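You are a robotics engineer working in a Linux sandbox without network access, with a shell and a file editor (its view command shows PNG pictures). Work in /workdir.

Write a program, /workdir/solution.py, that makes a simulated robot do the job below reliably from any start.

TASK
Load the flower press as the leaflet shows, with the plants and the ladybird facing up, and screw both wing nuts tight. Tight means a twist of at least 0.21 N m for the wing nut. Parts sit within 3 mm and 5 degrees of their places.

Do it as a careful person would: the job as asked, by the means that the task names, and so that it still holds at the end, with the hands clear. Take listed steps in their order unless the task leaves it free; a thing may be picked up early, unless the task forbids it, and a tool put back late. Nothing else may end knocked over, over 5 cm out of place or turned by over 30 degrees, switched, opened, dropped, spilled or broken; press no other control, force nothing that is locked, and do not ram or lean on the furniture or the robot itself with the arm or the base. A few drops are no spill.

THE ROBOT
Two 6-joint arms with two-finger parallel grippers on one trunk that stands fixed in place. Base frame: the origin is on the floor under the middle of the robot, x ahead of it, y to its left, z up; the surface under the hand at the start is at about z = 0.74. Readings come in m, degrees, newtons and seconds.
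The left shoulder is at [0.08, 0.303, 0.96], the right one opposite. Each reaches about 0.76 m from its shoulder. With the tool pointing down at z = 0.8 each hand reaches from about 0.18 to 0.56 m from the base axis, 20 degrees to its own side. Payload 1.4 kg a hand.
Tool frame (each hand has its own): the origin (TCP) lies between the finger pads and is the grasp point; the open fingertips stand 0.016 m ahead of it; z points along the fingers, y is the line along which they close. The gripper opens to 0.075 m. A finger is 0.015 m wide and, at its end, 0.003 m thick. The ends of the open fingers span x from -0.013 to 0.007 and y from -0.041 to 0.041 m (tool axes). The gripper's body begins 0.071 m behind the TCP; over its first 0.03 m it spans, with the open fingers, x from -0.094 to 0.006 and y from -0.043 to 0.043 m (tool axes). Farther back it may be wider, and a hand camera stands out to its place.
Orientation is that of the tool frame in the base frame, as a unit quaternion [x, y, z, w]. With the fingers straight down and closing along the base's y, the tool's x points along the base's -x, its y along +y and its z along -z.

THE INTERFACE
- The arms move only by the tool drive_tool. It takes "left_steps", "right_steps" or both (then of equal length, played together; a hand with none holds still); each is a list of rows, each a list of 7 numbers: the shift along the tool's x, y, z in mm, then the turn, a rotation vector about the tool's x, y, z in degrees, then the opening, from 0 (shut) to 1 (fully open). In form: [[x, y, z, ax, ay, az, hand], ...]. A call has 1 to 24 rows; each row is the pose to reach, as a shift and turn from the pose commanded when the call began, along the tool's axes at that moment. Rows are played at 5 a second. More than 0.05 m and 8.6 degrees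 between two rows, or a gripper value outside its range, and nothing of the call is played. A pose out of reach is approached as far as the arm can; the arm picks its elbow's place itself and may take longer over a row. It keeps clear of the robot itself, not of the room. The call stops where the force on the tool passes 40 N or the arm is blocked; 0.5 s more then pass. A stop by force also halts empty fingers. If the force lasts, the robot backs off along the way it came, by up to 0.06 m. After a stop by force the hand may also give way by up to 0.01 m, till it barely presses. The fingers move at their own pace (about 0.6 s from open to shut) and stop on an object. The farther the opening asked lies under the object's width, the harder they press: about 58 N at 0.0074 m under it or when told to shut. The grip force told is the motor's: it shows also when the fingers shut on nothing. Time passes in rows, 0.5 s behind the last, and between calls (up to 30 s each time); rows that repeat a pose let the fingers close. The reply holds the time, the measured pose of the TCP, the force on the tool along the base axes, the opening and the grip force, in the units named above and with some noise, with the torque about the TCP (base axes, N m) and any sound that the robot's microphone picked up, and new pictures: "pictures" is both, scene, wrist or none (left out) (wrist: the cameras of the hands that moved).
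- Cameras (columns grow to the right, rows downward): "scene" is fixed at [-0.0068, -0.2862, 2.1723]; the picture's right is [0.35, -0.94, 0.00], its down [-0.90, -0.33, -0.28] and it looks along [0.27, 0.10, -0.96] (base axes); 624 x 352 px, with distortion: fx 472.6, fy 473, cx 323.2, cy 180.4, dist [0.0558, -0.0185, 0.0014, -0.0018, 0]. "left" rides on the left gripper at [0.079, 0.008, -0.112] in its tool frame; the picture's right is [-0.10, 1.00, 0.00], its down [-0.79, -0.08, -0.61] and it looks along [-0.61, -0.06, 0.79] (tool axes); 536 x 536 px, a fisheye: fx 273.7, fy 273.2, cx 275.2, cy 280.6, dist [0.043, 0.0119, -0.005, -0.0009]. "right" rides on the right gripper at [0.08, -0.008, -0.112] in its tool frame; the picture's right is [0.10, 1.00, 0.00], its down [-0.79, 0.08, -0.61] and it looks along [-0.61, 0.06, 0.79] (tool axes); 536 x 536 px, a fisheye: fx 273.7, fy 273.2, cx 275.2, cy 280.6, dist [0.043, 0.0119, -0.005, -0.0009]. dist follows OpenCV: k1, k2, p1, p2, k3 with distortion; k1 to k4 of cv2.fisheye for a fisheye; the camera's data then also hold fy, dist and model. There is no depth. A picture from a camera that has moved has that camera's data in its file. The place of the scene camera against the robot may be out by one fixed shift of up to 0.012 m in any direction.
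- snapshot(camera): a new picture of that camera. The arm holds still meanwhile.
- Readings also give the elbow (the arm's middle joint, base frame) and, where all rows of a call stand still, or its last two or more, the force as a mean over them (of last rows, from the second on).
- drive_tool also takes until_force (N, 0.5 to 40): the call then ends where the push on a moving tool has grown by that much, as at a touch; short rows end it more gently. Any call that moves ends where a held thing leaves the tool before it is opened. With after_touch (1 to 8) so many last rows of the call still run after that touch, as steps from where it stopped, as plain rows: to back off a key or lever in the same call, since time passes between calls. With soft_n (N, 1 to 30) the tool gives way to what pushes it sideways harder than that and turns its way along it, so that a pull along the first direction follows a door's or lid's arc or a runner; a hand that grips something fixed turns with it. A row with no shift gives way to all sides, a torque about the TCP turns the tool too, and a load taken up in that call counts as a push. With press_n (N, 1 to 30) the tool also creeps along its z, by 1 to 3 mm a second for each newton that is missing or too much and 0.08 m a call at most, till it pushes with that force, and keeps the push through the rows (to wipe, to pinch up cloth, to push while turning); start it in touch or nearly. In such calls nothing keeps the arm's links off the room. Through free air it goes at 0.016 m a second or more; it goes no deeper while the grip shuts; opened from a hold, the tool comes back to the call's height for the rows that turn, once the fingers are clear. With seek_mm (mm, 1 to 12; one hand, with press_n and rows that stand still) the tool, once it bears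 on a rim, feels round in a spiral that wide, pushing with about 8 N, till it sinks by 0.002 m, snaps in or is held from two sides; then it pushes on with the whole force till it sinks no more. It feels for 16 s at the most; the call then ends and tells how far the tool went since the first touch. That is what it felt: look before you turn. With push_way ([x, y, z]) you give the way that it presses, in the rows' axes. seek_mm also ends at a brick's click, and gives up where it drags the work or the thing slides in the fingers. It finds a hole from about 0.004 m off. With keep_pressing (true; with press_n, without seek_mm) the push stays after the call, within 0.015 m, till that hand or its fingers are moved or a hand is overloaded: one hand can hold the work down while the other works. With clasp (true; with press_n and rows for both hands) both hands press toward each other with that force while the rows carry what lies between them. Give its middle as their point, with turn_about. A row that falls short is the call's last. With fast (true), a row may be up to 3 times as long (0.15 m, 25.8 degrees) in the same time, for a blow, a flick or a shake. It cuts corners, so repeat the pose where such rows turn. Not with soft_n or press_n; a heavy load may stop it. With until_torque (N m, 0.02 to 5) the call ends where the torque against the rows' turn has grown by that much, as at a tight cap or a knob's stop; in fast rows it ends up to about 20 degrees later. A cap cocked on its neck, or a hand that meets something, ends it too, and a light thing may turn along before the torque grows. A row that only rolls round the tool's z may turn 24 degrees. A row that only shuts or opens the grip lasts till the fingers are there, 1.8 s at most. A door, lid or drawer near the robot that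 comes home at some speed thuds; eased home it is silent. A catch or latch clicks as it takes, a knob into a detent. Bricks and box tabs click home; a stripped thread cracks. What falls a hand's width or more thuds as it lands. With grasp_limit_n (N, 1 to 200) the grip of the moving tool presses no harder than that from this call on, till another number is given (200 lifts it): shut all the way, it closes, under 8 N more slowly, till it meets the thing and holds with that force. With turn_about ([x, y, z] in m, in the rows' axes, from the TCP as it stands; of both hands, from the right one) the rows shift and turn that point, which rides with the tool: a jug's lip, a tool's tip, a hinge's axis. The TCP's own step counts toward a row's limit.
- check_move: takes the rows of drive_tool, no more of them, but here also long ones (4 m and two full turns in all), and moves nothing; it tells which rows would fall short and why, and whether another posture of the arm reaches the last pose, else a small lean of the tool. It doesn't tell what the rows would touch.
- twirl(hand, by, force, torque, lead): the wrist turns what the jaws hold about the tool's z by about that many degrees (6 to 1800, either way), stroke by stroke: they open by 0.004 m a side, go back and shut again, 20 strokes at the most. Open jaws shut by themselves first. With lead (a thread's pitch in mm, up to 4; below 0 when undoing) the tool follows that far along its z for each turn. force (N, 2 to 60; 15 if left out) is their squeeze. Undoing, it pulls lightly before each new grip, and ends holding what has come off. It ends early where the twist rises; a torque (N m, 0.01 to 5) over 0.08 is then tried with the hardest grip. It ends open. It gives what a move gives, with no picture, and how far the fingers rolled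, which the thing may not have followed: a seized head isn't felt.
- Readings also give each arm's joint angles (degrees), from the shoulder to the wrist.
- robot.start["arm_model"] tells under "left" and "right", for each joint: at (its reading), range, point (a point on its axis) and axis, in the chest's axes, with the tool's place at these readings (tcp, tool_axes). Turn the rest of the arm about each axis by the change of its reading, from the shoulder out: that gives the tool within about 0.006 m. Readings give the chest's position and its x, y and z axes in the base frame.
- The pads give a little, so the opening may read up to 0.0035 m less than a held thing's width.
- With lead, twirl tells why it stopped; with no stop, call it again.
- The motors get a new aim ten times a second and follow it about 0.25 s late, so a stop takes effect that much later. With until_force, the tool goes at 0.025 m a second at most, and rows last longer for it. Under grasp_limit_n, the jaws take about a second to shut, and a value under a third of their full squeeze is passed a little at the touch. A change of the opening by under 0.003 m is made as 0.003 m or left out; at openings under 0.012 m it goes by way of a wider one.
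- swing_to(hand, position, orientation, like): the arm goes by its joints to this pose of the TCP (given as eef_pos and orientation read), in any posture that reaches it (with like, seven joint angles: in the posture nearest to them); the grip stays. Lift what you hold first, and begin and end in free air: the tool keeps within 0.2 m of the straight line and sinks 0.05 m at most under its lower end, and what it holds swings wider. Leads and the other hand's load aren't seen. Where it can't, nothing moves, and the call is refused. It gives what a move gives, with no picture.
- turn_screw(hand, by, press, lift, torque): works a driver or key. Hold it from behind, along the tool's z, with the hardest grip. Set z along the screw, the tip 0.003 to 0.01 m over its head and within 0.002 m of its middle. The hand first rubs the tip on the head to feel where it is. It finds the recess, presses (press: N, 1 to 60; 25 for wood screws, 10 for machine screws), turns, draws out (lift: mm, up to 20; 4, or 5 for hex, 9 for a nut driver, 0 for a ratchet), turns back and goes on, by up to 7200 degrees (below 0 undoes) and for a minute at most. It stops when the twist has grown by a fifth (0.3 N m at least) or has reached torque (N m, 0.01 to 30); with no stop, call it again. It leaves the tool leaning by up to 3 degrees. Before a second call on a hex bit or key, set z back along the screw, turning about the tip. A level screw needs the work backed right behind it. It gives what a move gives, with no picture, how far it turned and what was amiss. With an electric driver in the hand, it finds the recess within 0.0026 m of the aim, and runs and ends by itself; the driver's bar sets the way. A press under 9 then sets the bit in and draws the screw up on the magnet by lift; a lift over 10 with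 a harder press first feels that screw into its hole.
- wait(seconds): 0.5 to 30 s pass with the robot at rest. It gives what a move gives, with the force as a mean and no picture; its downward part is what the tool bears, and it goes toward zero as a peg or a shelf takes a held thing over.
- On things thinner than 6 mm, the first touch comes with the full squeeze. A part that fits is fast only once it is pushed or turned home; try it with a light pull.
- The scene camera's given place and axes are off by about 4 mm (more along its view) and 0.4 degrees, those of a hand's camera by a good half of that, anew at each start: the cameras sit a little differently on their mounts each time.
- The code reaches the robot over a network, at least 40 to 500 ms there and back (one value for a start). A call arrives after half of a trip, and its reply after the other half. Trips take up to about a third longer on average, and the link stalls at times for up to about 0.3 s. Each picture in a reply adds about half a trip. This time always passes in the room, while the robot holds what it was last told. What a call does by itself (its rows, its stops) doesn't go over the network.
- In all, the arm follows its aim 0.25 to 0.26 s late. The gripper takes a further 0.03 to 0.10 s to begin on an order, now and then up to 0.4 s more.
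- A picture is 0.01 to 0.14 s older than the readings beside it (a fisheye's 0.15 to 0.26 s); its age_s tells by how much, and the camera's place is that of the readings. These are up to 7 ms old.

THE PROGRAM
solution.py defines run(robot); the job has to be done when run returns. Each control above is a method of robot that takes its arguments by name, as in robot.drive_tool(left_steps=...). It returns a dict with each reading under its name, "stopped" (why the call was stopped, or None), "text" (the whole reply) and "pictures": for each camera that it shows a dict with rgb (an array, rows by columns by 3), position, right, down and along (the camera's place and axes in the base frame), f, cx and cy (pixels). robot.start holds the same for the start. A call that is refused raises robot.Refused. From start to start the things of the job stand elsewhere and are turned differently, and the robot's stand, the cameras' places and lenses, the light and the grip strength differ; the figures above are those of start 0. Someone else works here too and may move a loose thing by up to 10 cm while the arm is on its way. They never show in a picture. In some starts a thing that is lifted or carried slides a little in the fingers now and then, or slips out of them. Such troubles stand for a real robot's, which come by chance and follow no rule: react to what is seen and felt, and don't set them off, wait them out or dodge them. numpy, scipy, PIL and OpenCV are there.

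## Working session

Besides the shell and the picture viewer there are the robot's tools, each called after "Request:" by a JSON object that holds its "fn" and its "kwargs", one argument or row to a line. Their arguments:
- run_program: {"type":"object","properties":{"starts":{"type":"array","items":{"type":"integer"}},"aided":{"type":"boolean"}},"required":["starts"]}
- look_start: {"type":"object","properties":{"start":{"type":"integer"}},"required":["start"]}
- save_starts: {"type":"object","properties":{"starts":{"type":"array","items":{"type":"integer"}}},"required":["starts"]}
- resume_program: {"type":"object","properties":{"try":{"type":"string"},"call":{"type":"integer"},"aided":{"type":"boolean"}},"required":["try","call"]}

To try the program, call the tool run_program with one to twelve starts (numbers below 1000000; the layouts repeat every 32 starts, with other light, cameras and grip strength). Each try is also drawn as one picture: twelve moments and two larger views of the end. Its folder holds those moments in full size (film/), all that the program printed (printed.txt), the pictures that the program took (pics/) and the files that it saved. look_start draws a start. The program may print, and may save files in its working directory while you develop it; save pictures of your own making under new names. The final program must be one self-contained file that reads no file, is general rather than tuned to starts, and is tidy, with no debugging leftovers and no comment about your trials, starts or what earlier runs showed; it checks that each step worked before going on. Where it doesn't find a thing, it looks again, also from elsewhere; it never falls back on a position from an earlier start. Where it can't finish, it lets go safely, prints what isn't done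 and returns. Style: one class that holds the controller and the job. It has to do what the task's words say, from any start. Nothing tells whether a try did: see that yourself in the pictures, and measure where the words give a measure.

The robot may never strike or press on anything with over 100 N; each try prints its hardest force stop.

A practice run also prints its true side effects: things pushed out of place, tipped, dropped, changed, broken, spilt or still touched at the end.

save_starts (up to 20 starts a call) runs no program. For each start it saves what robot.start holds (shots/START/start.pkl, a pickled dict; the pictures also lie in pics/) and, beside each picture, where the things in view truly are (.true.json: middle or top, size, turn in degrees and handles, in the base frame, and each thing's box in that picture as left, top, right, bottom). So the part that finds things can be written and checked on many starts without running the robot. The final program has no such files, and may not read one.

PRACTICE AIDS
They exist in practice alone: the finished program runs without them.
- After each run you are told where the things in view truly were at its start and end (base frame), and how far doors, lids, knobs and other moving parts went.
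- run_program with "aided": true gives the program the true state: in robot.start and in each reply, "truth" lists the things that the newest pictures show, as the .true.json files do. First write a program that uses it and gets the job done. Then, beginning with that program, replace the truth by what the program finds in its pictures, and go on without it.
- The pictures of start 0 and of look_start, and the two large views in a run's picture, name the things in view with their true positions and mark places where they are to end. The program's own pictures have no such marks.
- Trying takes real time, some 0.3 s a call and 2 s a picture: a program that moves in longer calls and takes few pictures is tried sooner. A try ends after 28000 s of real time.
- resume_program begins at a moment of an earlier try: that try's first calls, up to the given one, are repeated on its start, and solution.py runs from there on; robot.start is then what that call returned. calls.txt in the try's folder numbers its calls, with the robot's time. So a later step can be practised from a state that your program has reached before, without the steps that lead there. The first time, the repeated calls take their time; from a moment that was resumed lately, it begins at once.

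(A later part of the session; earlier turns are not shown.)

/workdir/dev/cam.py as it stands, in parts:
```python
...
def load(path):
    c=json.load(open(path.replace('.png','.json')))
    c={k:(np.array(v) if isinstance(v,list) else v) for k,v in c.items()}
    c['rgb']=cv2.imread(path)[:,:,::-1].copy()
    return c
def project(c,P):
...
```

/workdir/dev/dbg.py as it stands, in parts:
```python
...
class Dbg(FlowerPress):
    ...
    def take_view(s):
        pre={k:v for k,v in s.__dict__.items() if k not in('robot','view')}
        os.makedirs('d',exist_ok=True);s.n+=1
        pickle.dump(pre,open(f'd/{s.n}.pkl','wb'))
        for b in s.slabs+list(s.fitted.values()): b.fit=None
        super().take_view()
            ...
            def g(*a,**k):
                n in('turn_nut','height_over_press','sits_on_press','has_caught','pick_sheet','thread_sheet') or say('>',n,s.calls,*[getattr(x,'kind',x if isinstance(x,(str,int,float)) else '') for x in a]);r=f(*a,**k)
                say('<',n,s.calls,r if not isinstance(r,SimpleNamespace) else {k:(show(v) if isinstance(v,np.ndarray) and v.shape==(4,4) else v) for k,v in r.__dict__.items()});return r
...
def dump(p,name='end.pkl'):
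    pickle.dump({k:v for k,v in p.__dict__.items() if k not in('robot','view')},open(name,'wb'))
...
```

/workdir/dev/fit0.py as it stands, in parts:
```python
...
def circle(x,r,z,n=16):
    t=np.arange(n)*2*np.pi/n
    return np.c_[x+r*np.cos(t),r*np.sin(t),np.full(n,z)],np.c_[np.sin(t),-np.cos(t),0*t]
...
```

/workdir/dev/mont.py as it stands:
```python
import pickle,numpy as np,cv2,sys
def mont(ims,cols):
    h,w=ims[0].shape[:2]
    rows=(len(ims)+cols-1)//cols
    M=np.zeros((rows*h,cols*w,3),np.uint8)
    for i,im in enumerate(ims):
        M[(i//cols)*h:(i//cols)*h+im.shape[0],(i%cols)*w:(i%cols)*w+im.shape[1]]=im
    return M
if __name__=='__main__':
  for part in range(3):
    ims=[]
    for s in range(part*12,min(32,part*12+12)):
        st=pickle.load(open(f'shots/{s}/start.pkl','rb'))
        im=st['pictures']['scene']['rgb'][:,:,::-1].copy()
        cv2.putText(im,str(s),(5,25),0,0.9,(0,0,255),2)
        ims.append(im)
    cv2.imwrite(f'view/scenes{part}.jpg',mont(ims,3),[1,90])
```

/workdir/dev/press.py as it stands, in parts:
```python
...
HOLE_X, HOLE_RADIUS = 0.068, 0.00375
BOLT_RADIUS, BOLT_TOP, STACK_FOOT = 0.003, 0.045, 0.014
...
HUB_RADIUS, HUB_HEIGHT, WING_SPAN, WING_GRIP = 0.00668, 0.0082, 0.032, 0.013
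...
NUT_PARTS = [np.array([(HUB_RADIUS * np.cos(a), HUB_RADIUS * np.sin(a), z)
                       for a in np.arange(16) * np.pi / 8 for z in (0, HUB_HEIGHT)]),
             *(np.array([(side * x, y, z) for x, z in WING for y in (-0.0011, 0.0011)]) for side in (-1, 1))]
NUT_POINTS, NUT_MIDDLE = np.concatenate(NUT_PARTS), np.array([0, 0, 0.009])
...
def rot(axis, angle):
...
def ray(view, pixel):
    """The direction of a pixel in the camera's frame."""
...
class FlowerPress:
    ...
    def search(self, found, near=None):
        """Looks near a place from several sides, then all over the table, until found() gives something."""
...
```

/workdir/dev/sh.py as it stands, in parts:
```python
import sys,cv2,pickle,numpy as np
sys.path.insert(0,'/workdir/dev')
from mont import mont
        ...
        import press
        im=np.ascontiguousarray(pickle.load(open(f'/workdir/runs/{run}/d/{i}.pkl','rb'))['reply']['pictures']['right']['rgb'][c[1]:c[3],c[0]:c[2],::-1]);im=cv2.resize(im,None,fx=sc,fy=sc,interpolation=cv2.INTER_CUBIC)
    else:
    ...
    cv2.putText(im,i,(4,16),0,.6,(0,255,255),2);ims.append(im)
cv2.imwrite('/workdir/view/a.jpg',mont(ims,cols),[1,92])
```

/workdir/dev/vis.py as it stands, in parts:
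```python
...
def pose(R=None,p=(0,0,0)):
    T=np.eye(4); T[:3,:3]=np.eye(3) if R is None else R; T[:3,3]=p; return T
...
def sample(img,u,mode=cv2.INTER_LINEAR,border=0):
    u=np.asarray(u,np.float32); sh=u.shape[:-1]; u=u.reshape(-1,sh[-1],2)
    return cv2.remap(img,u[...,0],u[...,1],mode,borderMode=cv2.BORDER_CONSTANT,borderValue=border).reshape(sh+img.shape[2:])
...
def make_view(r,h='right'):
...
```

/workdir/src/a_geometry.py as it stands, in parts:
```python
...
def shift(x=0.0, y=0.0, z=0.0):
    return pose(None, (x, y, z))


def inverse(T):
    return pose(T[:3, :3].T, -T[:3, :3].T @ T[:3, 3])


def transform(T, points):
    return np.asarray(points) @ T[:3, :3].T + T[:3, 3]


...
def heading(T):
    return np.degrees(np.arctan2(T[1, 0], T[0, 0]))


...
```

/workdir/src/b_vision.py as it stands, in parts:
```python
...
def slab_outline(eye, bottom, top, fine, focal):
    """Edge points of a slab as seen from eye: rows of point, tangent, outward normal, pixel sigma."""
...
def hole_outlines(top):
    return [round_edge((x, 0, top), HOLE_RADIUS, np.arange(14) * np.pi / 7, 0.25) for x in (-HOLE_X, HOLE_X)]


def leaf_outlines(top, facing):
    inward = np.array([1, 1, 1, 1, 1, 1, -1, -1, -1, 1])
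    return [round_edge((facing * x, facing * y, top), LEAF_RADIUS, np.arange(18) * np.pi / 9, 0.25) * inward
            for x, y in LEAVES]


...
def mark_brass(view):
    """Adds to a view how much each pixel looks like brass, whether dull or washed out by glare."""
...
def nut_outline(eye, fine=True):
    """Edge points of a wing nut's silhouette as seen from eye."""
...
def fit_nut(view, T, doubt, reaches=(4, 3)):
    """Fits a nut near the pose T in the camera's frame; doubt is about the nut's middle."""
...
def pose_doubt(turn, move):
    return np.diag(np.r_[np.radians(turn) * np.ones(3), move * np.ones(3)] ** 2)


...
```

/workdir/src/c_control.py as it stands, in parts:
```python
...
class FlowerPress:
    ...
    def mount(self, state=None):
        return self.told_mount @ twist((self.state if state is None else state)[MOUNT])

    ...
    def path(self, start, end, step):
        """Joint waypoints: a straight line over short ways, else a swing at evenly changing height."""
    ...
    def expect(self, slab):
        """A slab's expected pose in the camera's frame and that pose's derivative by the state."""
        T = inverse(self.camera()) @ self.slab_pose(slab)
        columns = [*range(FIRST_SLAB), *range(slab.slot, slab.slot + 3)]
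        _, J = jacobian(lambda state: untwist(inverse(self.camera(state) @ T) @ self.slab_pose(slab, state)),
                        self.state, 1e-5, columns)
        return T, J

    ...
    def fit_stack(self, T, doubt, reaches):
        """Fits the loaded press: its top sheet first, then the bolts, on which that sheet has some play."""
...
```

```bash
cd /workdir && cat dev/sh.py; cat > dev/cs.py <<'EOF'
# cs.py "RUN:i,j,k RUN:..." cols x0,y0,x1,y1 scale   (raw pixel coords; uses jpg overlay else pkl)
import sys,os,pickle,cv2,numpy as np
sys.path.insert(0,'/workdir/dev')
cols=int(sys.argv[2]);x0,y0,x1,y1=map(int,sys.argv[3].split(','));sc=float(sys.argv[4]);raw='raw' in sys.argv
ims=[]
for part in sys.argv[1].split():
    run,L=part.split(':');run=run.replace('s','_start')
    idx=[]
    for t in L.split(','):
        idx+=list(range(int(t.split('-')[0]),int(t.split('-')[-1])+1))
    for i in idx:
        f=f'/workdir/runs/{run}/d/{i}'
        if os.path.exists(f+'.pkl') and (raw or not os.path.exists(f+'.jpg')):
            rgb=pickle.load(open(f+'.pkl','rb'))['reply']['pictures']['right']['rgb']
            rgb=cv2.imdecode(rgb,1) if rgb.ndim<3 else rgb
            im=cv2.resize(np.ascontiguousarray(rgb[:,:,::-1]),None,fx=2,fy=2,interpolation=cv2.INTER_CUBIC)
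        elif os.path.exists(f+'.jpg'): im=cv2.imread(f+'.jpg')
        else: continue
        im=cv2.resize(im[2*y0:2*y1,2*x0:2*x1],None,fx=sc/2,fy=sc/2,interpolation=cv2.INTER_AREA if sc<2 else cv2.INTER_CUBIC)
        cv2.putText(im,'%s:%d'%(run.split('start')[1],i),(3,14),0,.5,(0,255,255),1);ims.append(im)
while len(ims)%cols: ims.append(0*ims[0])
cv2.imwrite('/workdir/view/a.jpg',np.vstack([np.hstack(ims[k:k+cols]) for k in range(0,len(ims),cols)]),[1,88])
EOF
python dev/cs.py "036s64:63-67 036s66:44-48 036s69:43-45" 4 150,200,400,420 1.5
```

```text
import sys,cv2,pickle,numpy as np
sys.path.insert(0,'/workdir/dev')
from mont import mont
# sh.py RUN 1,2,3 [cols] [crop x0,y0,x1,y1] [scale] [raw]
run=sys.argv[1];idx=sys.argv[2].split(',');cols=int(sys.argv[3]) if len(sys.argv)>3 else 2
c=[int(x) for x in sys.argv[4].split(',')] if len(sys.argv)>4 else [0,0,536,400]
sc=float(sys.argv[5]) if len(sys.argv)>5 else 1
ims=[]
for i in idx:
    if 'raw' in sys.argv:
        import press
        im=np.ascontiguousarray(pickle.load(open(f'/workdir/runs/{run}/d/{i}.pkl','rb'))['reply']['pictures']['right']['rgb'][c[1]:c[3],c[0]:c[2],::-1]);im=cv2.resize(im,None,fx=sc,fy=sc,interpolation=cv2.INTER_CUBIC)
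    else:
        im=cv2.imread(f'/workdir/runs/{run}/d/{i}.jpg')[2*c[1]:2*c[3],2*c[0]:2*c[2]];im=cv2.resize(im,None,fx=sc/2,fy=sc/2,interpolation=cv2.INTER_AREA if sc<2 else cv2.INTER_CUBIC)
    cv2.putText(im,i,(4,16),0,.6,(0,255,255),2);ims.append(im)
cv2.imwrite('/workdir/view/a.jpg',mont(ims,cols),[1,92])
```

View /workdir/view/a.jpg

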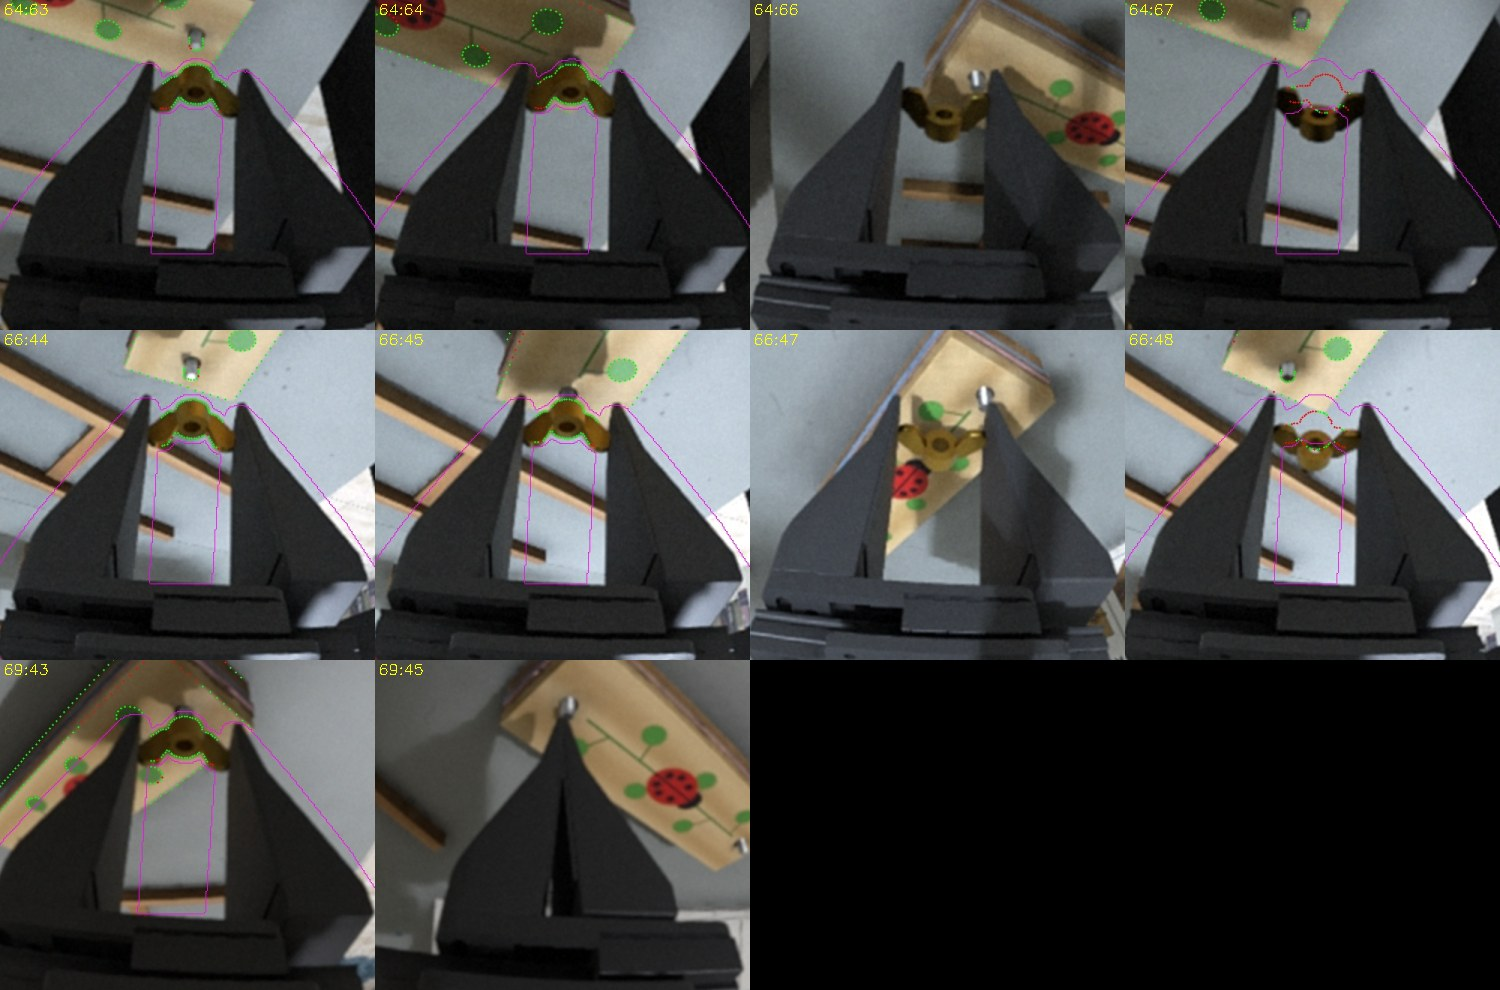

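```bash
cd /workdir && for r in runs/036*; do awk -v r=${r##*start} '/^> start_nut/{on=1;s=r" side "$5": "} on&&/n-b/{match($0,/n-b [^t]*tilt [0-9]*/); s=s" ["$2"] "substr($0,RSTART+4,RLENGTH-4)} on&&/twist/{s=s" tw"$2" Fz"$4} on&&/stopped/{s=s" STOP"} on&&/has_caught/{s=s" =>"$4} /^< start_nut/{on=0;print s}' $r/log.txt; done | cut -c1-260; sed -n 326,345p runs/036_start64/calls.txt | cut -c1-250
```

```text
64 side 1:  [39] -1.5 0.2 20.6 tilt 1 [40] 0.4 -1.8 5.6 tilt 7 tw0.07 Fz17 =>True
64 side -1:  [63] -0.5 -1.4 20.5 tilt 5 [64] -0.2 0.3 1.0 tilt 1 tw-0.03 Fz2 =>False
65 side 1:  [47] -0.2 2.1 21.3 tilt 0 [48] 0.0 0.6 3.8 tilt 1 tw0.06 Fz15 =>False [51] 0.2 1.4 19.2 tilt 2 [52] -0.2 -1.1 2.7 tilt 3 tw0.05 Fz12 =>True
65 side -1:  [104] -2.0 0.4 23.1 tilt 0 [105] 0.0 -0.0 5.2 tilt 0 tw0.19 Fz14 =>False
65 side -1:  [134] -1.6 0.1 20.1 tilt 1 [135] -0.3 2.0 1.3 tilt 1 tw-0.01 Fz17 =>False
65 side -1:  [191] -1.5 1.7 22.9 tilt 3 [192] -0.1 0.5 2.5 tilt 4 tw0.04 Fz16 =>False [195] -0.5 1.9 16.6 tilt 13 [196] -30.7 -15.7 13.2 tilt 1 [197] -40.4 -20.3 55.0 tilt 0 [198] -69.6 -16.2 90.2 tilt 4
65 side -1:  [206] -1.8 1.3 20.6 tilt 2 [207] 0.2 -0.3 2.2 tilt 3 tw0.06 Fz18 =>False [210] 0.2 3.3 16.1 tilt 7 [211] 0.2 2.2 0.5 tilt 3 tw0.09 Fz15 =>False
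66 side -1:  [44] -1.1 0.7 19.4 tilt 1 [45] -1.1 3.1 0.5 tilt 7 tw0.20 Fz13 =>False
67 side -1:  [53] 0.4 1.1 19.3 tilt 2 [54] 0.1 -0.4 2.7 tilt 1 tw0.08 Fz16 =>True
68 side 1:  [35] 3.3 2.9 20.2 tilt 8 [36] -0.3 -2.6 4.9 tilt 12 tw0.06 Fz15 =>True
69 side 1:  [42] 1.7 -0.1 19.0 tilt 6 [43] -0.0 0.3 3.0 tilt 2 STOP =>False
70 side -1:  [37] 0.4 3.8 23.7 tilt 1 [38] 0.2 0.3 4.6 tilt 0 tw0.13 Fz15 =>False
71 side 1:  [50] 1.1 1.0 23.0 tilt 0 [51] -0.4 0.0 2.6 tilt 1 tw0.11 Fz17 =>True
71 side -1:  [77] 3.4 2.8 24.5 tilt 1 [78] 0.0 0.4 5.0 tilt 1 tw0.11 Fz17 =>True
72 side 1:  [47] 0.3 0.7 24.7 tilt 3 [48] 0.1 0.6 2.4 tilt 5 tw0.10 Fz18 =>False
72 side 1:  [89] 0.0 -4.2 22.4 tilt 1 [90] -0.5 1.8 2.6 tilt 2 tw0.03 Fz12 =>False [93] 2.0 -2.8 18.2 tilt 7 [94] -47.8 10.7 21.0 tilt 30 [95] -59.1 8.0 62.7 tilt 31 [96] -68.5 2.5 99.8 tilt 31 [97] -67.7 7.7 100.0 tilt 31 [98] -70.8 1.7 101.0 tilt 34 [99] -16
76 side 1:  [54] 1.2 0.7 21.1 tilt 1 [55] -0.9 -0.7 4.4 tilt 0 tw0.06 Fz19 =>True
326 757.3 s drive_tool
327 763.1 s drive_tool
328 766.7 s drive_tool
329 767.9 s drive_tool
330 771.0 s drive_tool
331 772.2 s drive_tool
332 774.1 s drive_tool
333 775.7 s drive_tool
334 777.3 s drive_tool
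335 779.9 s drive_tool
336 781.5 s drive_tool
337 786.9 s drive_tool
338 788.5 s drive_tool
339 789.7 s drive_tool
340 792.0 s drive_tool
341 793.2 s drive_tool
342 799.1 s drive_tool
343 803.1 s drive_tool
344 804.2 s drive_tool
345 808.0 s drive_tool
```

```bash
cd /workdir && python dev/cs.py "036s65:48-50,105-108,135-138,192-194,207-209,211-214 036s70:38-41 036s72:48-51,90-93" 6 190,205,370,345 1.4 raw
```

```text
(no output)
```

View /workdir/view/a.jpg

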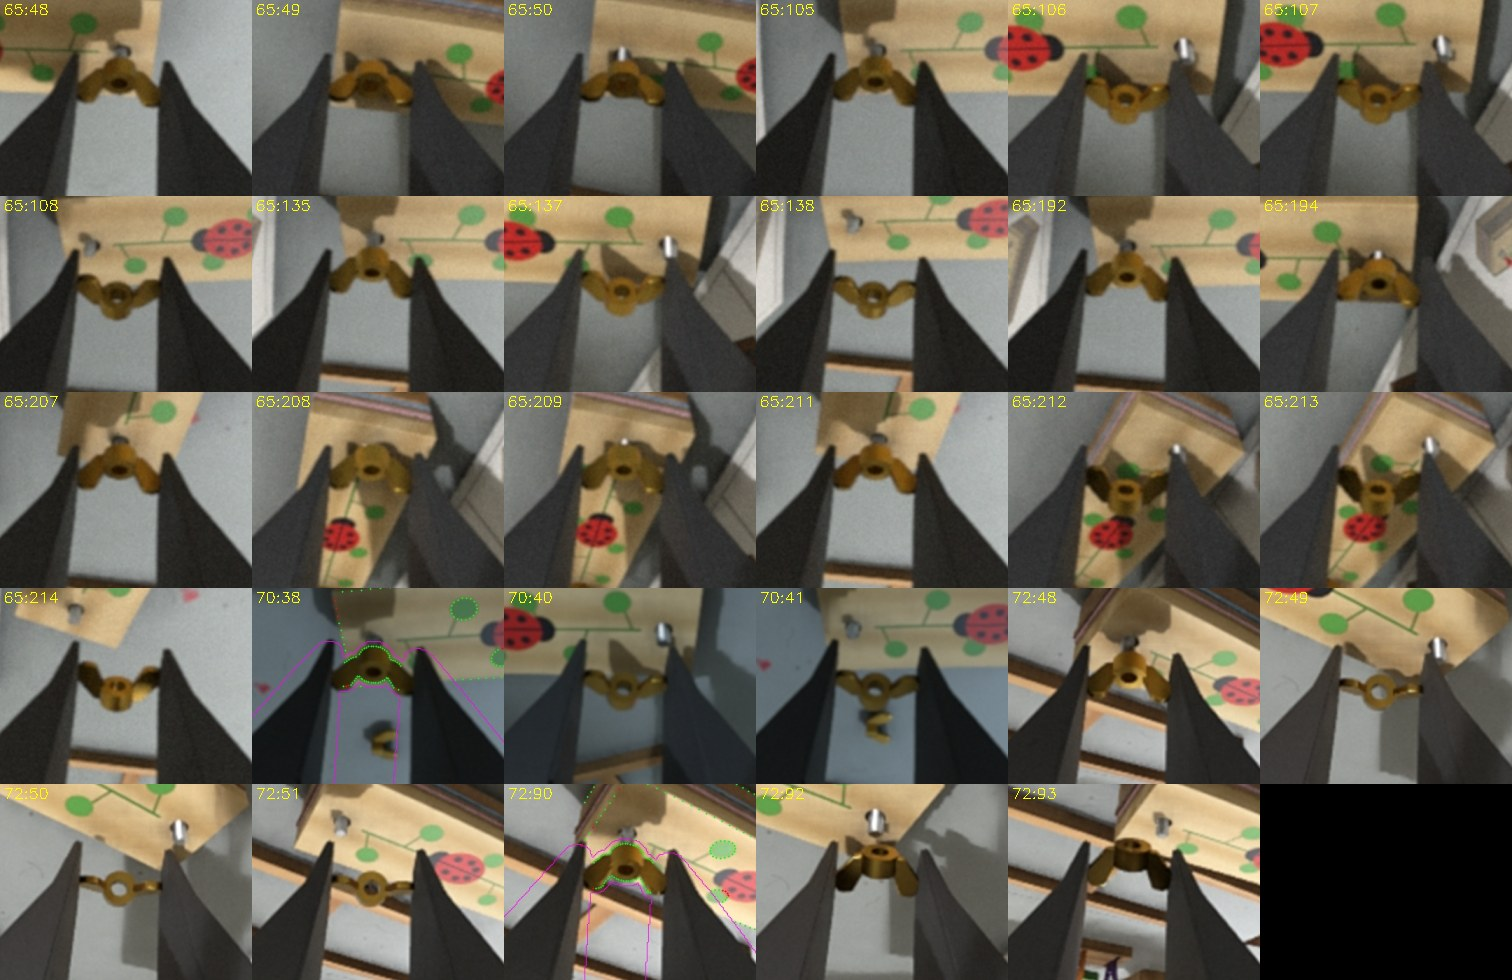

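```bash
cd /workdir && python - <<'EOF'
import glob,re,numpy as np
np.set_printoptions(precision=1,suppress=True,linewidth=200)
for f in sorted(glob.glob('runs/036*/log.txt')):
    on=0
    for l in open(f):
        if l.startswith('> run_down'): on=1;R=[];bad=0;H=[]
        elif l.startswith('< run_down'):
            on=0;R=np.array(R);print(f[10:17],len(R),'badbase',bad,'mean',R[:,:2].mean(0),'sd',R[:,:2].std(0),'z',R[:,2],'\n      miss',R[:3,4:].ravel(),'B',H[0],H[-1])
        elif on and 'n-b' in l:
            if 'base:T' not in l: bad+=1;continue
            m=re.findall(r'n-b (\S+) (\S+) (\S+) tilt (\S+) miss (\S+) (\S+) (\S+)',l);R.append([float(x) for x in m[-1]]);H.append(re.search(r' B (\S+ \S+ \S+)',l).group(1))
EOF
```

```text
tart64/ 12 badbase 1 mean [ 0.9 -2. ] sd [0.4 0.4] z [-1.6 -2.1 -2.3 -2.7 -3.5 -3.5 -4.  -4.8 -5.5 -5.9 -6.  -6.7] 
      miss [-2.7  2.9  1.1  1.  -0.5  0.8  1.  -0.1  0.6] B 424 -284 -14 424 -285 -17
tart65/ 14 badbase 0 mean [ 0.2 -1.9] sd [0.3 0.3] z [-1.7 -2.3 -2.5 -2.8 -3.2 -3.7 -3.9 -4.7 -5.3 -5.6 -6.1 -6.4 -7.1 -7.1] 
      miss [-0.5  1.9 29.5  0.6  0.5  0.8  0.8 -0.4  1.2] B 484 -291 -170 479 -287 -164
tart67/ 13 badbase 0 mean [ 0.9 -2.8] sd [0.3 0.5] z [-1.2 -1.9 -2.3 -2.9 -2.6 -3.3 -3.5 -4.1 -4.6 -5.5 -6.  -6.6 -5.9] 
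      miss [-4.2  2.1  1.6  0.8  1.6  0.8  0.4  0.2 -1.1] B 381 -314 -176 384 -320 -180
tart68/ 13 badbase 0 mean [-0.4 -2.5] sd [0.5 0.5] z [-1.3 -1.5 -1.9 -2.3 -3.1 -4.  -4.7 -5.2 -5.4 -5.8 -6.3 -7.2 -6.8] 
      miss [ 1.2  0.8  0.3 -2.6 -0.2 -2.3 -0.5  0.2 -0.2] B 327 -312 -108 325 -315 -108
tart71/ 13 badbase 0 mean [ 0.9 -2.7] sd [0.5 0.4] z [-0.9 -0.9 -1.6 -2.  -2.3 -3.1 -3.6 -4.1 -4.7 -4.9 -5.9 -6.5 -7.3] 
      miss [ 2.3  4.9  4.4  0.6 -0.1  0.9  0.2  0.3  0.7] B 549 -207 -155 542 -211 -153
tart71/ 13 badbase 0 mean [ 2.3 -2. ] sd [0.1 0.3] z [-1.5 -1.8 -2.2 -3.1 -3.5 -3.8 -4.4 -4.9 -5.4 -5.8 -6.4 -7.  -6.2] 
      miss [-4.1 -2.8  1.7 -1.4  1.8 -1.2  0.   0.6 -2.1] B 479 -222 -151 478 -229 -151
tart76/ 13 badbase 0 mean [-0.2 -3.4] sd [0.5 0.5] z [-1.  -0.9 -1.2 -1.5 -2.5 -2.7 -3.  -3.8 -4.6 -5.1 -5.9 -6.1 -5.1] 
      miss [ 2.   2.6  3.3  0.5  0.9 -0.6  0.1  0.6  0.1] B 393 -435 -57 388 -444 -60
```

```bash
cd /workdir && cat > dev/n6.py <<'EOF'
import sys;sys.path.insert(0,'/workdir/dev')
from dbg import *
import glob,re
# collect pictures with a caught nut: (run, pic, held, half-turns before the end)
def collect():
    out=[]
    for f in sorted(glob.glob('/workdir/runs/036*/log.txt')):
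        run=f.split('/')[-2];on=0
        for l in open(f):
            if l.startswith('PIC'): last=int(l.split()[1])
            if l.startswith('> run_down'): on=1;L=[(last+1,1)]
            elif l.startswith('> tighten') and on:
                on=0
                for k,(i,h) in enumerate(L):
                    if os.path.exists(f'/workdir/runs/{run}/d/{i}.pkl'): out.append((run,i,h,len(L)-1-max(k,1)))
            elif on and l.startswith('PIC') and 'miss' in l: L.append((last,0))
    return out
if __name__=='__main__':
    D=[]
    for run,i,h,n in collect():
        p=load(run,i)
        nut=p.held if h else list(p.fitted.values())[-1]
        f=p.fit_stack(p.expect(p.base)[0],pose_doubt(3,.004),(8,5,3)) if h else p.base.fit
        if f is None or not f.valid or not nut.seen: print(run,i,h,'bad');continue
        v=make_view(p.reply['pictures']['right'],p.mount(),p.reply['right_width']);v.grey=p.grey;mark_brass(v)
        B=f.pose@shift(nut.side*HOLE_X,0,BOLT_TOP);E=p.expect(p.base)[0]@shift(nut.side*HOLE_X,0,BOLT_TOP)
        D.append(dict(run=run,i=i,held=h,n=n,view=v,B=B,E=E,N=nut.fit.pose,w=p.reply['right_width'],mount=p.mount(),seen=p.base.seen))
    pickle.dump(D,open('/tmp/n6.pkl','wb'));print(len(D))
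EOF
python dev/n6.py; cat > dev/n7.py <<'EOF'
import sys;sys.path.insert(0,'/workdir/dev')
from dbg import *
D=pickle.load(open('/tmp/n6.pkl','rb'))
P0=[p.copy() for p in NUT_PARTS]
def rel(B,N):
    up=B[:3,2];t=-B[:3,3]+up*(up@B[:3,3]);t/=np.linalg.norm(t);d=N[:3,3]-B[:3,3]
    return np.r_[1e3*np.array([d@t,d@np.cross(up,t),d@up]),np.degrees(np.arcsin(N[:3,2]@t))]
for s in (1,1.02):
    for a,b in zip(NUT_PARTS,P0): a[:]=b*s
    R={}
    for d in D:
        f=fit_nut(d['view'],d['N'],pose_doubt([10,4,4],.004),(3,))
        z=[0,0,-8+max(0,d['n']-.5)*.5,0]
        R.setdefault((d['held'],d['run'][-2:]),[]).append(np.r_[rel(d['B'],f.pose)-z,(rel(d['E'],f.pose)-z)[:3],f.score*100,f.match*100])
    print('scale',s,' toward-camera, side, up, tilt | same against the filter')
    for k in sorted(R): print(k,len(R[k]),np.mean(R[k],0).round(1))
EOF
python dev/n7.py
```

```text
34
scale 1  toward-camera, side, up, tilt | same against the filter
(0, '64') 1 [ 2.40  0.30  1.70 -1.60  1.50  0.30  0.70 93.80 81.10]
(0, '65') 14 [ 2.50  0.00  1.00 -0.70  2.20 -0.10  0.70 92.00 72.80]
(0, '67') 1 [ 2.80  0.20  1.40 -1.20  2.50  0.40  1.30 96.10 79.80]
(0, '68') 13 [ 3.00  0.00  1.20 -2.00  3.10 -0.00  1.40 94.60 79.30]
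(0, '71') 2 [ 2.80  0.30  1.10 -1.30  2.50  0.40  1.10 96.10 80.60]
(0, '76') 1 [ 4.20  0.90  2.30 -0.90  3.70  1.10  2.20 98.80 78.10]
(1, '65') 1 [-0.10  0.20  0.20 -1.90 -0.20  1.50  1.90 80.00 87.60]
(1, '68') 1 [ 0.30  0.60  0.20 -1.40  1.50  0.90  1.80 94.70 84.60]
scale 1.02  toward-camera, side, up, tilt | same against the filter
(0, '64') 1 [ 0.30  0.30 -0.40 -1.50 -0.60  0.30 -1.40 94.00 80.90]
(0, '65') 14 [ 0.40 -0.00 -1.00 -0.60  0.10 -0.10 -1.30 92.50 72.50]
(0, '67') 1 [ 0.90  0.20 -0.40 -1.10  0.60  0.40 -0.50 98.70 79.90]
(0, '68') 13 [ 0.90  0.00 -0.70 -1.90  1.10 -0.00 -0.50 94.90 79.40]
(0, '71') 2 [ 0.90  0.30 -0.80 -1.40  0.60  0.40 -0.80 96.20 80.00]
(0, '76') 1 [ 2.30  0.80  0.40 -0.60  1.90  1.00  0.30 98.80 76.90]
(1, '65') 1 [-1.20  0.20 -1.40 -1.50 -1.20  1.50  0.30 81.80 87.90]
(1, '68') 1 [-1.50  0.60 -1.30 -1.60 -0.30  1.00  0.30 98.30 84.20]
```

```bash
cd /workdir && cat > dev/n8.py <<'EOF'
import sys;sys.path.insert(0,'/workdir/dev')
from dbg import *
D=pickle.load(open('/tmp/n6.pkl','rb'))
def true_pose(d):
    B=d['B'];N=d['N'];M=inverse(B)@N
    eye=inverse(B)[:3,3];mid=transform(M,NUT_MIDDLE);ray=mid-eye
    k=-(eye[:2]@ray[:2])/(ray[:2]@ray[:2]);mid=eye+k*ray
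    return B@pose(rot('z',heading(M)),mid-NUT_MIDDLE)
if __name__=='__main__':
    G={}
    xs,zs=np.meshgrid(np.arange(-20,20,.1)*1e-3,np.arange(24,-12,-.1)*1e-3)
    for d in D:
        T=true_pose(d)
        if inverse(T)[1,3]>0: T=T@pose(rot('z',180))
        im=sample(d['view'].image,project(d['view'],transform(T,np.dstack([xs,0*xs,zs]))),cv2.INTER_CUBIC)
        G.setdefault((d['held'],d['run'][-2:]),[]).append((im,inverse(T)[:3,3],(inverse(d['B'])@T)[2,3]*1e3+8-max(0,d['n']-.5)*.5))
    ims=[]
    for k in sorted(G):
        im=np.mean([g[0] for g in G[k]],0);im=np.clip(im*220/np.percentile(im,99),0,255).astype(np.uint8)[:,:,::-1].copy();eye=np.mean([g[1] for g in G[k]],0)
        P=np.concatenate(nut_outline(eye))[:,:3];P=eye+(P-eye)*(-eye[1]/(P[:,1]-eye[1]))[:,None]
        for x,_,z in P*1e3: cv2.circle(im,(int(round((x+20)*10)),int(round((24-z)*10))),1,(255,255,0),-1)
        cv2.putText(im,str(k),(3,14),0,.5,(0,0,255),1);ims.append(im);print(k,eye*1e3,np.mean([g[2] for g in G[k]]))
    cv2.imwrite('view/a.jpg',np.vstack([np.hstack(ims[:4]),np.hstack(ims[4:8])]),[1,90])
EOF
python dev/n8.py
```

```text
(0, '64') [  13.08 -112.30  112.19] -0.2793528294053491
(0, '65') [   7.29 -115.49  111.63] -1.1054462703158465
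(0, '67') [   7.51 -113.86  108.27] -0.9631417639840727
(0, '68') [   8.81 -114.38  108.51] -1.148828118849306
(0, '71') [   6.67 -115.11  112.50] -1.2441652329220707
(0, '76') [   5.73 -110.68  114.24] -1.5615748397437308
(1, '65') [  6.94 -86.11 127.45] 0.43598865379604135
(1, '68') [   3.38 -118.46   97.79] 0.04887641190925773
```

View /workdir/view/a.jpg

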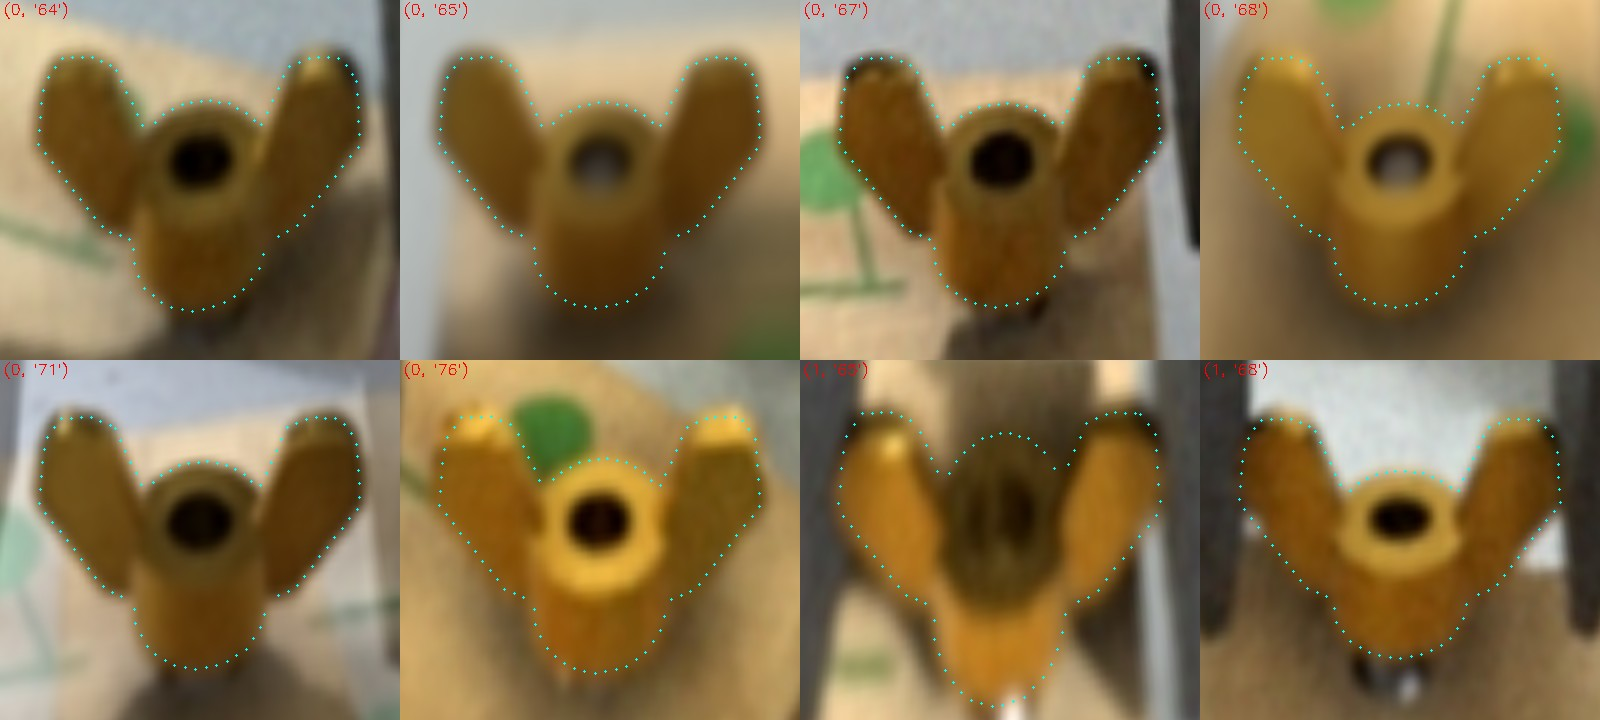

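```bash
cd /workdir && cat > dev/n9.py <<'EOF'
import sys;sys.path.insert(0,'/workdir/dev')
from n8 import *
ims=[]
for d in D:
    if d['run'][-2:] in('65','68') and d['n'] in (0,6) or d['held']:
        v=d['view'];B=d['B'];T=B@pose(rot('z',heading(inverse(B)@d['N'])),(0,0,(-8+max(0,d['n']-.5)*.5)/1e3))
        c=np.round(project(v,B[:3,3])).astype(int)-[50,55];S=5
        im=cv2.resize(np.clip(v.image[c[1]:c[1]+100,c[0]:c[0]+100,::-1]*1.3,0,255).astype(np.uint8),None,fx=S,fy=S,interpolation=cv2.INTER_CUBIC)
        def dots(P,col):
            for u in project(v,P): cv2.circle(im,tuple(np.round((u-c+.5)*S-.5).astype(int)),1,col,-1)
        dots(transform(T,np.concatenate(nut_outline(inverse(T)[:3,3]))[:,:3]),(255,255,0))
        p=load(d['run'],d['i'],study=False);nut=p.held or list(p.fitted.values())[-1]
        P=B@shift(-nut.side*HOLE_X,0,-.008)
        dots(transform(P,np.concatenate(slab_outline(np.array([0,0,1.]),-.01,0,True,270)+leaf_outlines(0,p.facing)+hole_outlines(0))[:,:3]),(0,0,255))
        cv2.putText(im,'%s %d n%d'%(d['run'][-2:],d['i'],d['n']),(3,14),0,.5,(0,255,255),1);ims.append(im)
cv2.imwrite('view/a.jpg',np.vstack([np.hstack(ims[:3]),np.hstack(ims[3:6])]),[1,90])
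EOF
python dev/n9.py
```

```text
(no output)
```

View /workdir/view/a.jpg

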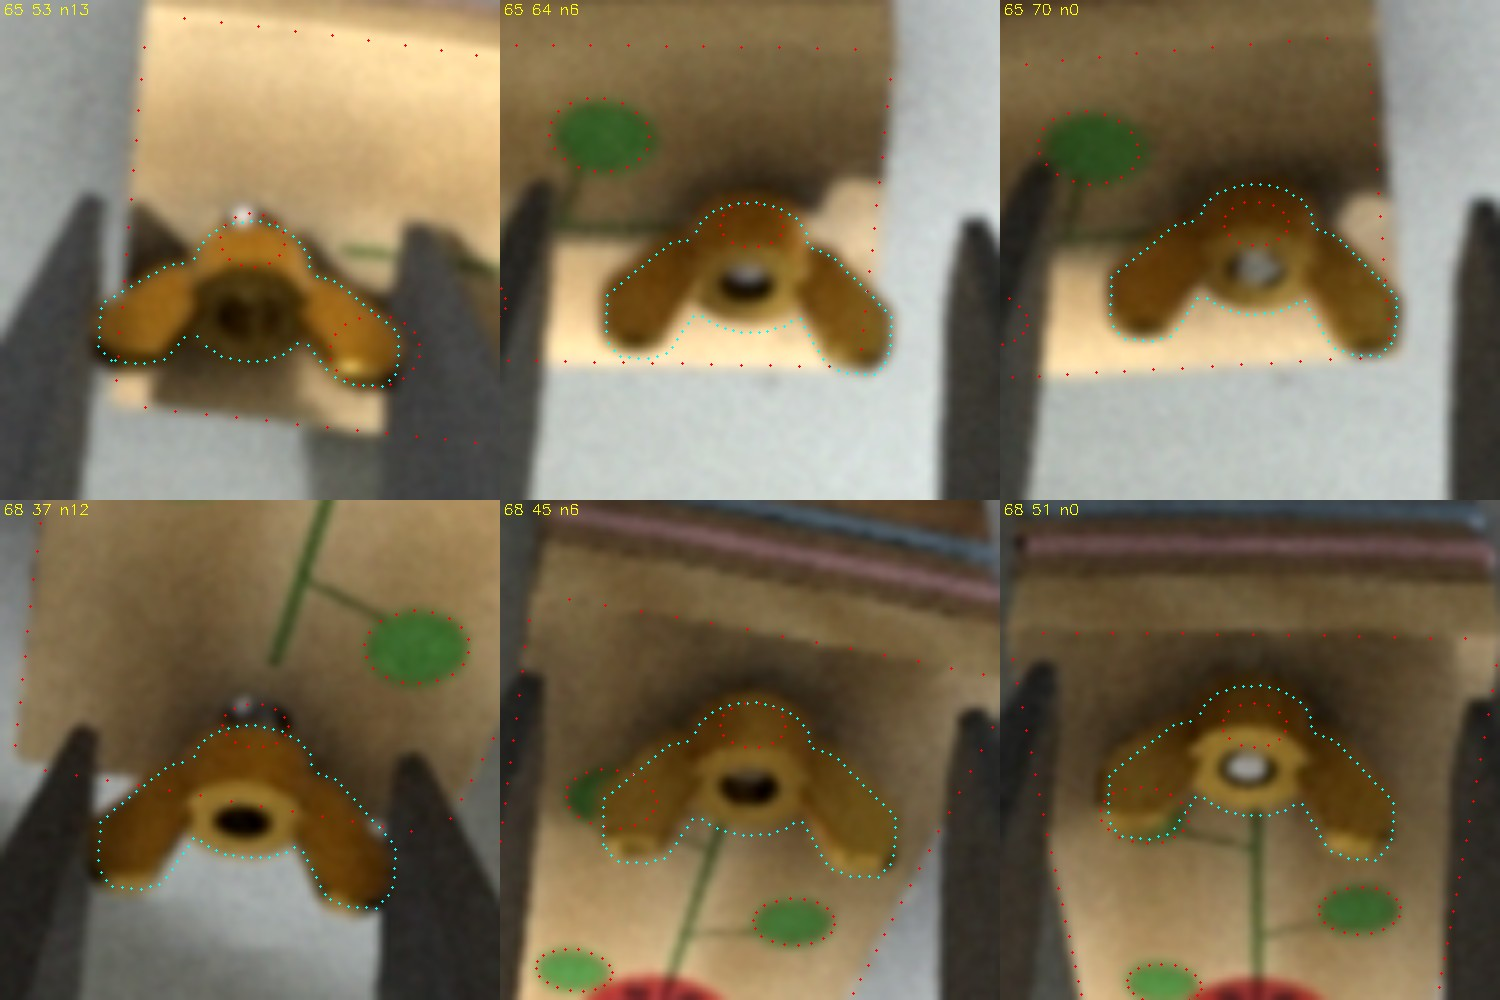

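```bash
cd /workdir && cat > dev/n10.py <<'EOF'
import sys;sys.path.insert(0,'/workdir/dev')
from dbg import *
import glob
for f in sorted(glob.glob('/workdir/runs/036*/log.txt')):
    run=f.split('/')[-2];S=[]
    for l in open(f):
        if l.startswith('PIC'): last=int(l.split()[1])
        if l.startswith('> start_nut'): S.append([last,None])
        if l.startswith('< has_caught') and S[-1][1] is None: S[-1][1]=l.split()[-1]
    for i0,res in S:
        V={}
        for i in range(i0,i0+4):
            if os.path.exists(f'/workdir/runs/{run}/d/{i}.pkl'):
                p=load(run,i,study=False)
                def g(): 
                    T=p.mount()@p.held.in_camera;q=transform(T,[0,0,WING_GRIP])*1e3
                    return '%5.1f %4.1f d%.1f s%3.0f'%(q[0],q[2],1e3*np.linalg.norm(transform(p.held.in_camera,NUT_MIDDLE)),np.degrees(np.arcsin(T[0,2])))
                V[i-1-i0]=g()
                if i<i0+3: p.take_view();V[i-i0]=g()
        print(run[-2:],'%3d'%i0,res[0],' | '.join(V.get(k,' '*22) for k in range(-1,3)))
EOF
python dev/n10.py
```

```text
64  38 T  -6.4  7.9 d151.9 s-16 |  -7.7 10.3 d155.3 s -8 |  -8.3 11.4 d156.6 s -7 |                       
64  62 F  -5.3  7.6 d151.3 s-15 |  -5.5  8.7 d152.5 s-14 |  -6.0 10.7 d154.7 s -9 |                       
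65  46 F                        |  -6.7  9.7 d152.5 s -7 |  -7.6 11.3 d154.2 s -7 |  -7.8 11.3 d154.3 s -8
65 103 F  -4.7  7.8 d149.2 s-16 |  -5.7  9.6 d151.7 s -8 |  -6.8 11.4 d153.9 s -8 |  -6.8 11.3 d153.9 s -8
65 133 F                        |                        |  -5.8 12.2 d153.7 s-16 |  -6.5 13.9 d155.6 s-14
65 190 F                        |                        |  -7.2 10.5 d153.3 s-13 |  -7.3 11.6 d154.5 s -9
65 205 F                        |                        |  -6.9 13.5 d156.0 s -7 |  -7.5 15.0 d157.4 s-11
66  43 F                        |                        |                        |                       
67  52 T                        |                        |                        |                       
68  34 T                        |                        |  -5.1 10.5 d150.8 s -9 |  -5.4  8.6 d148.8 s-20
69  41 F                        |                        |                        |                       
70  36 F  -5.5  7.9 d151.1 s-16 |  -6.9 10.4 d154.5 s -8 |  -7.7 11.8 d156.1 s -7 |                       
70  62 F  -5.8  7.9 d151.5 s-16 |  -5.7 10.2 d153.8 s -5 |  -6.3 11.2 d155.0 s -6 |                       
71  49 T  -5.5  8.6 d150.5 s-17 |  -5.8  8.1 d150.2 s-16 |  -5.7  7.9 d150.0 s-17 |                       
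71  76 T                        |  -5.4  9.1 d151.4 s-17 |  -4.9  8.4 d150.7 s-16 |                       
72  46 F  -5.4  7.9 d148.8 s-17 |  -5.7  6.9 d148.3 s-17 |  -5.6  6.3 d147.7 s-19 |  -5.5  7.1 d148.5 s-14
72  88 F  -4.2  9.1 d148.9 s-16 |  -4.6  8.7 d149.0 s-16 |  -4.1  8.1 d148.3 s-15 |                       
76  53 T  -4.7  8.9 d148.5 s-16 |  -5.2  8.4 d148.6 s-16 |  -5.1  8.1 d148.2 s-17 |                       
```

```bash
cd /workdir && grep -h -B3 "^< has_caught" runs/036*/log.txt | grep "height_over\|has_caught" | awk '{printf "%s ", substr($4,1,6)} /has_caught/{printf "| "}'; echo; sed -n '/^PIC 62 /,/^PIC 70 /p' runs/036_start70/log.txt | cut -c1-140; for s in 65 67 68 72 76; do echo == $s; tail -n 6 runs/036_start$s/log.txt | grep "^    " | cut -c1-90; done; python dev/cs.py "036s64:94 036s65:260 036s67:151 036s68:70 036s72:119 036s76:117 036s70:64-66" 3 100,60,460,340 1.3
```

```text
0.0429 0.0436 True | nan nan False | 0.0444 0.0519 False | 0.0408 0.0407 True | nan nan False | nan nan False | 0.0410 0.0433 False | 0.0420 0.0475 False | nan nan False | nan nan False | 0.0442 0.0447 True | 0.0426 0.0431 True | nan nan False | nan nan False | 0.0404 0.0421 False | 0.0447 0.0450 True | 0.0452 0.0451 True | nan nan False | nan nan False | 0.0441 0.0440 True | 
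PIC 62 c 277 t591 base:N nut:T(0.95,79) B 474 -316 -167
< pick_nut 277 True
> start_nut 277 nut -1
PIC 63 c 279 t597 base:T(0.95,2) nut:T(0.95,83) B 474 -316 -167 n-b -0.6 -0.7 24.6 tilt 2
PIC 64 c 283 t604 base:T(0.97,2) nut:T(0.95,90) B 474 -316 -167 n-b 0.5 0.6 2.4 tilt 2
   twist 0.02 Fz 13 h 97.6
< turn_nut 292 True
< height_over_press 293 0.04045028900506528
< height_over_press 295 0.04215805438799321
< has_caught 295 False
PIC 67 c 298 t639 base:F(0.09,-1) nut:T(0.90,79) B 474 -316 -167 n-b -4.1 -0.4 13.2 tilt 11
PIC 68 c 301 t648 base:F(0.16,-1) nut:T(0.88,81) nut:T(0.79,82) B 474 -316 -167 n-b -46.1 -9.2 14.8 tilt 14
PIC 69 c 303 t652 base:F(0.11,-1) nut:T(0.99,77) nut:T(0.82,74) B 474 -316 -167 n-b -42.3 -10.4 48.6 tilt 23
PIC 70 c 305 t658 base:F(0.18,-1) nut:T(0.89,61) nut:T(0.93,65) B 474 -316 -167 n-b -58.5 -3.0 90.3 tilt 40
== 65
    nut (415.4 -316.5 751.1 | h173.5 tilt 122.5 roll -11.3) True 0
    base (553.2 -297.0 740.0 | h-94.42 rx0.00 ry-0.00)
== 67
    nut (387.5 -250.6 750.1 | h42.2 tilt 118.3 roll 0.2) True 0
    base (386.5 -315.4 740.0 | h175.41 rx0.00 ry-0.00)
== 68
    nut (382.7 -153.8 747.1 | h61.9 tilt 91.1 roll -12.7) True 1
    nut (368.6 -142.0 747.5 | h132.5 tilt 87.6 roll -14.9) True 0
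    base (323.2 -316.9 740.0 | h-108.56 rx0.00 ry-0.00)
== 72
    nut (436.4 -329.1 749.9 | h-59.7 tilt 118.4 roll 1.1) True 1
    nut (525.6 -208.1 750.3 | h154.2 tilt 117.8 roll 0.0) True 0
    base (465.7 -157.8 740.0 | h0.08 rx0.00 ry-0.00)
== 76
    nut (413.6 -294.3 746.7 | h5.0 tilt 90.2 roll 16.5) True 1
    nut (399.1 -274.0 740.2 | h157.5 tilt 0.6 roll 0.0) True 0
    base (390.0 -447.4 740.0 | h-60.65 rx0.00 ry-0.00)
```

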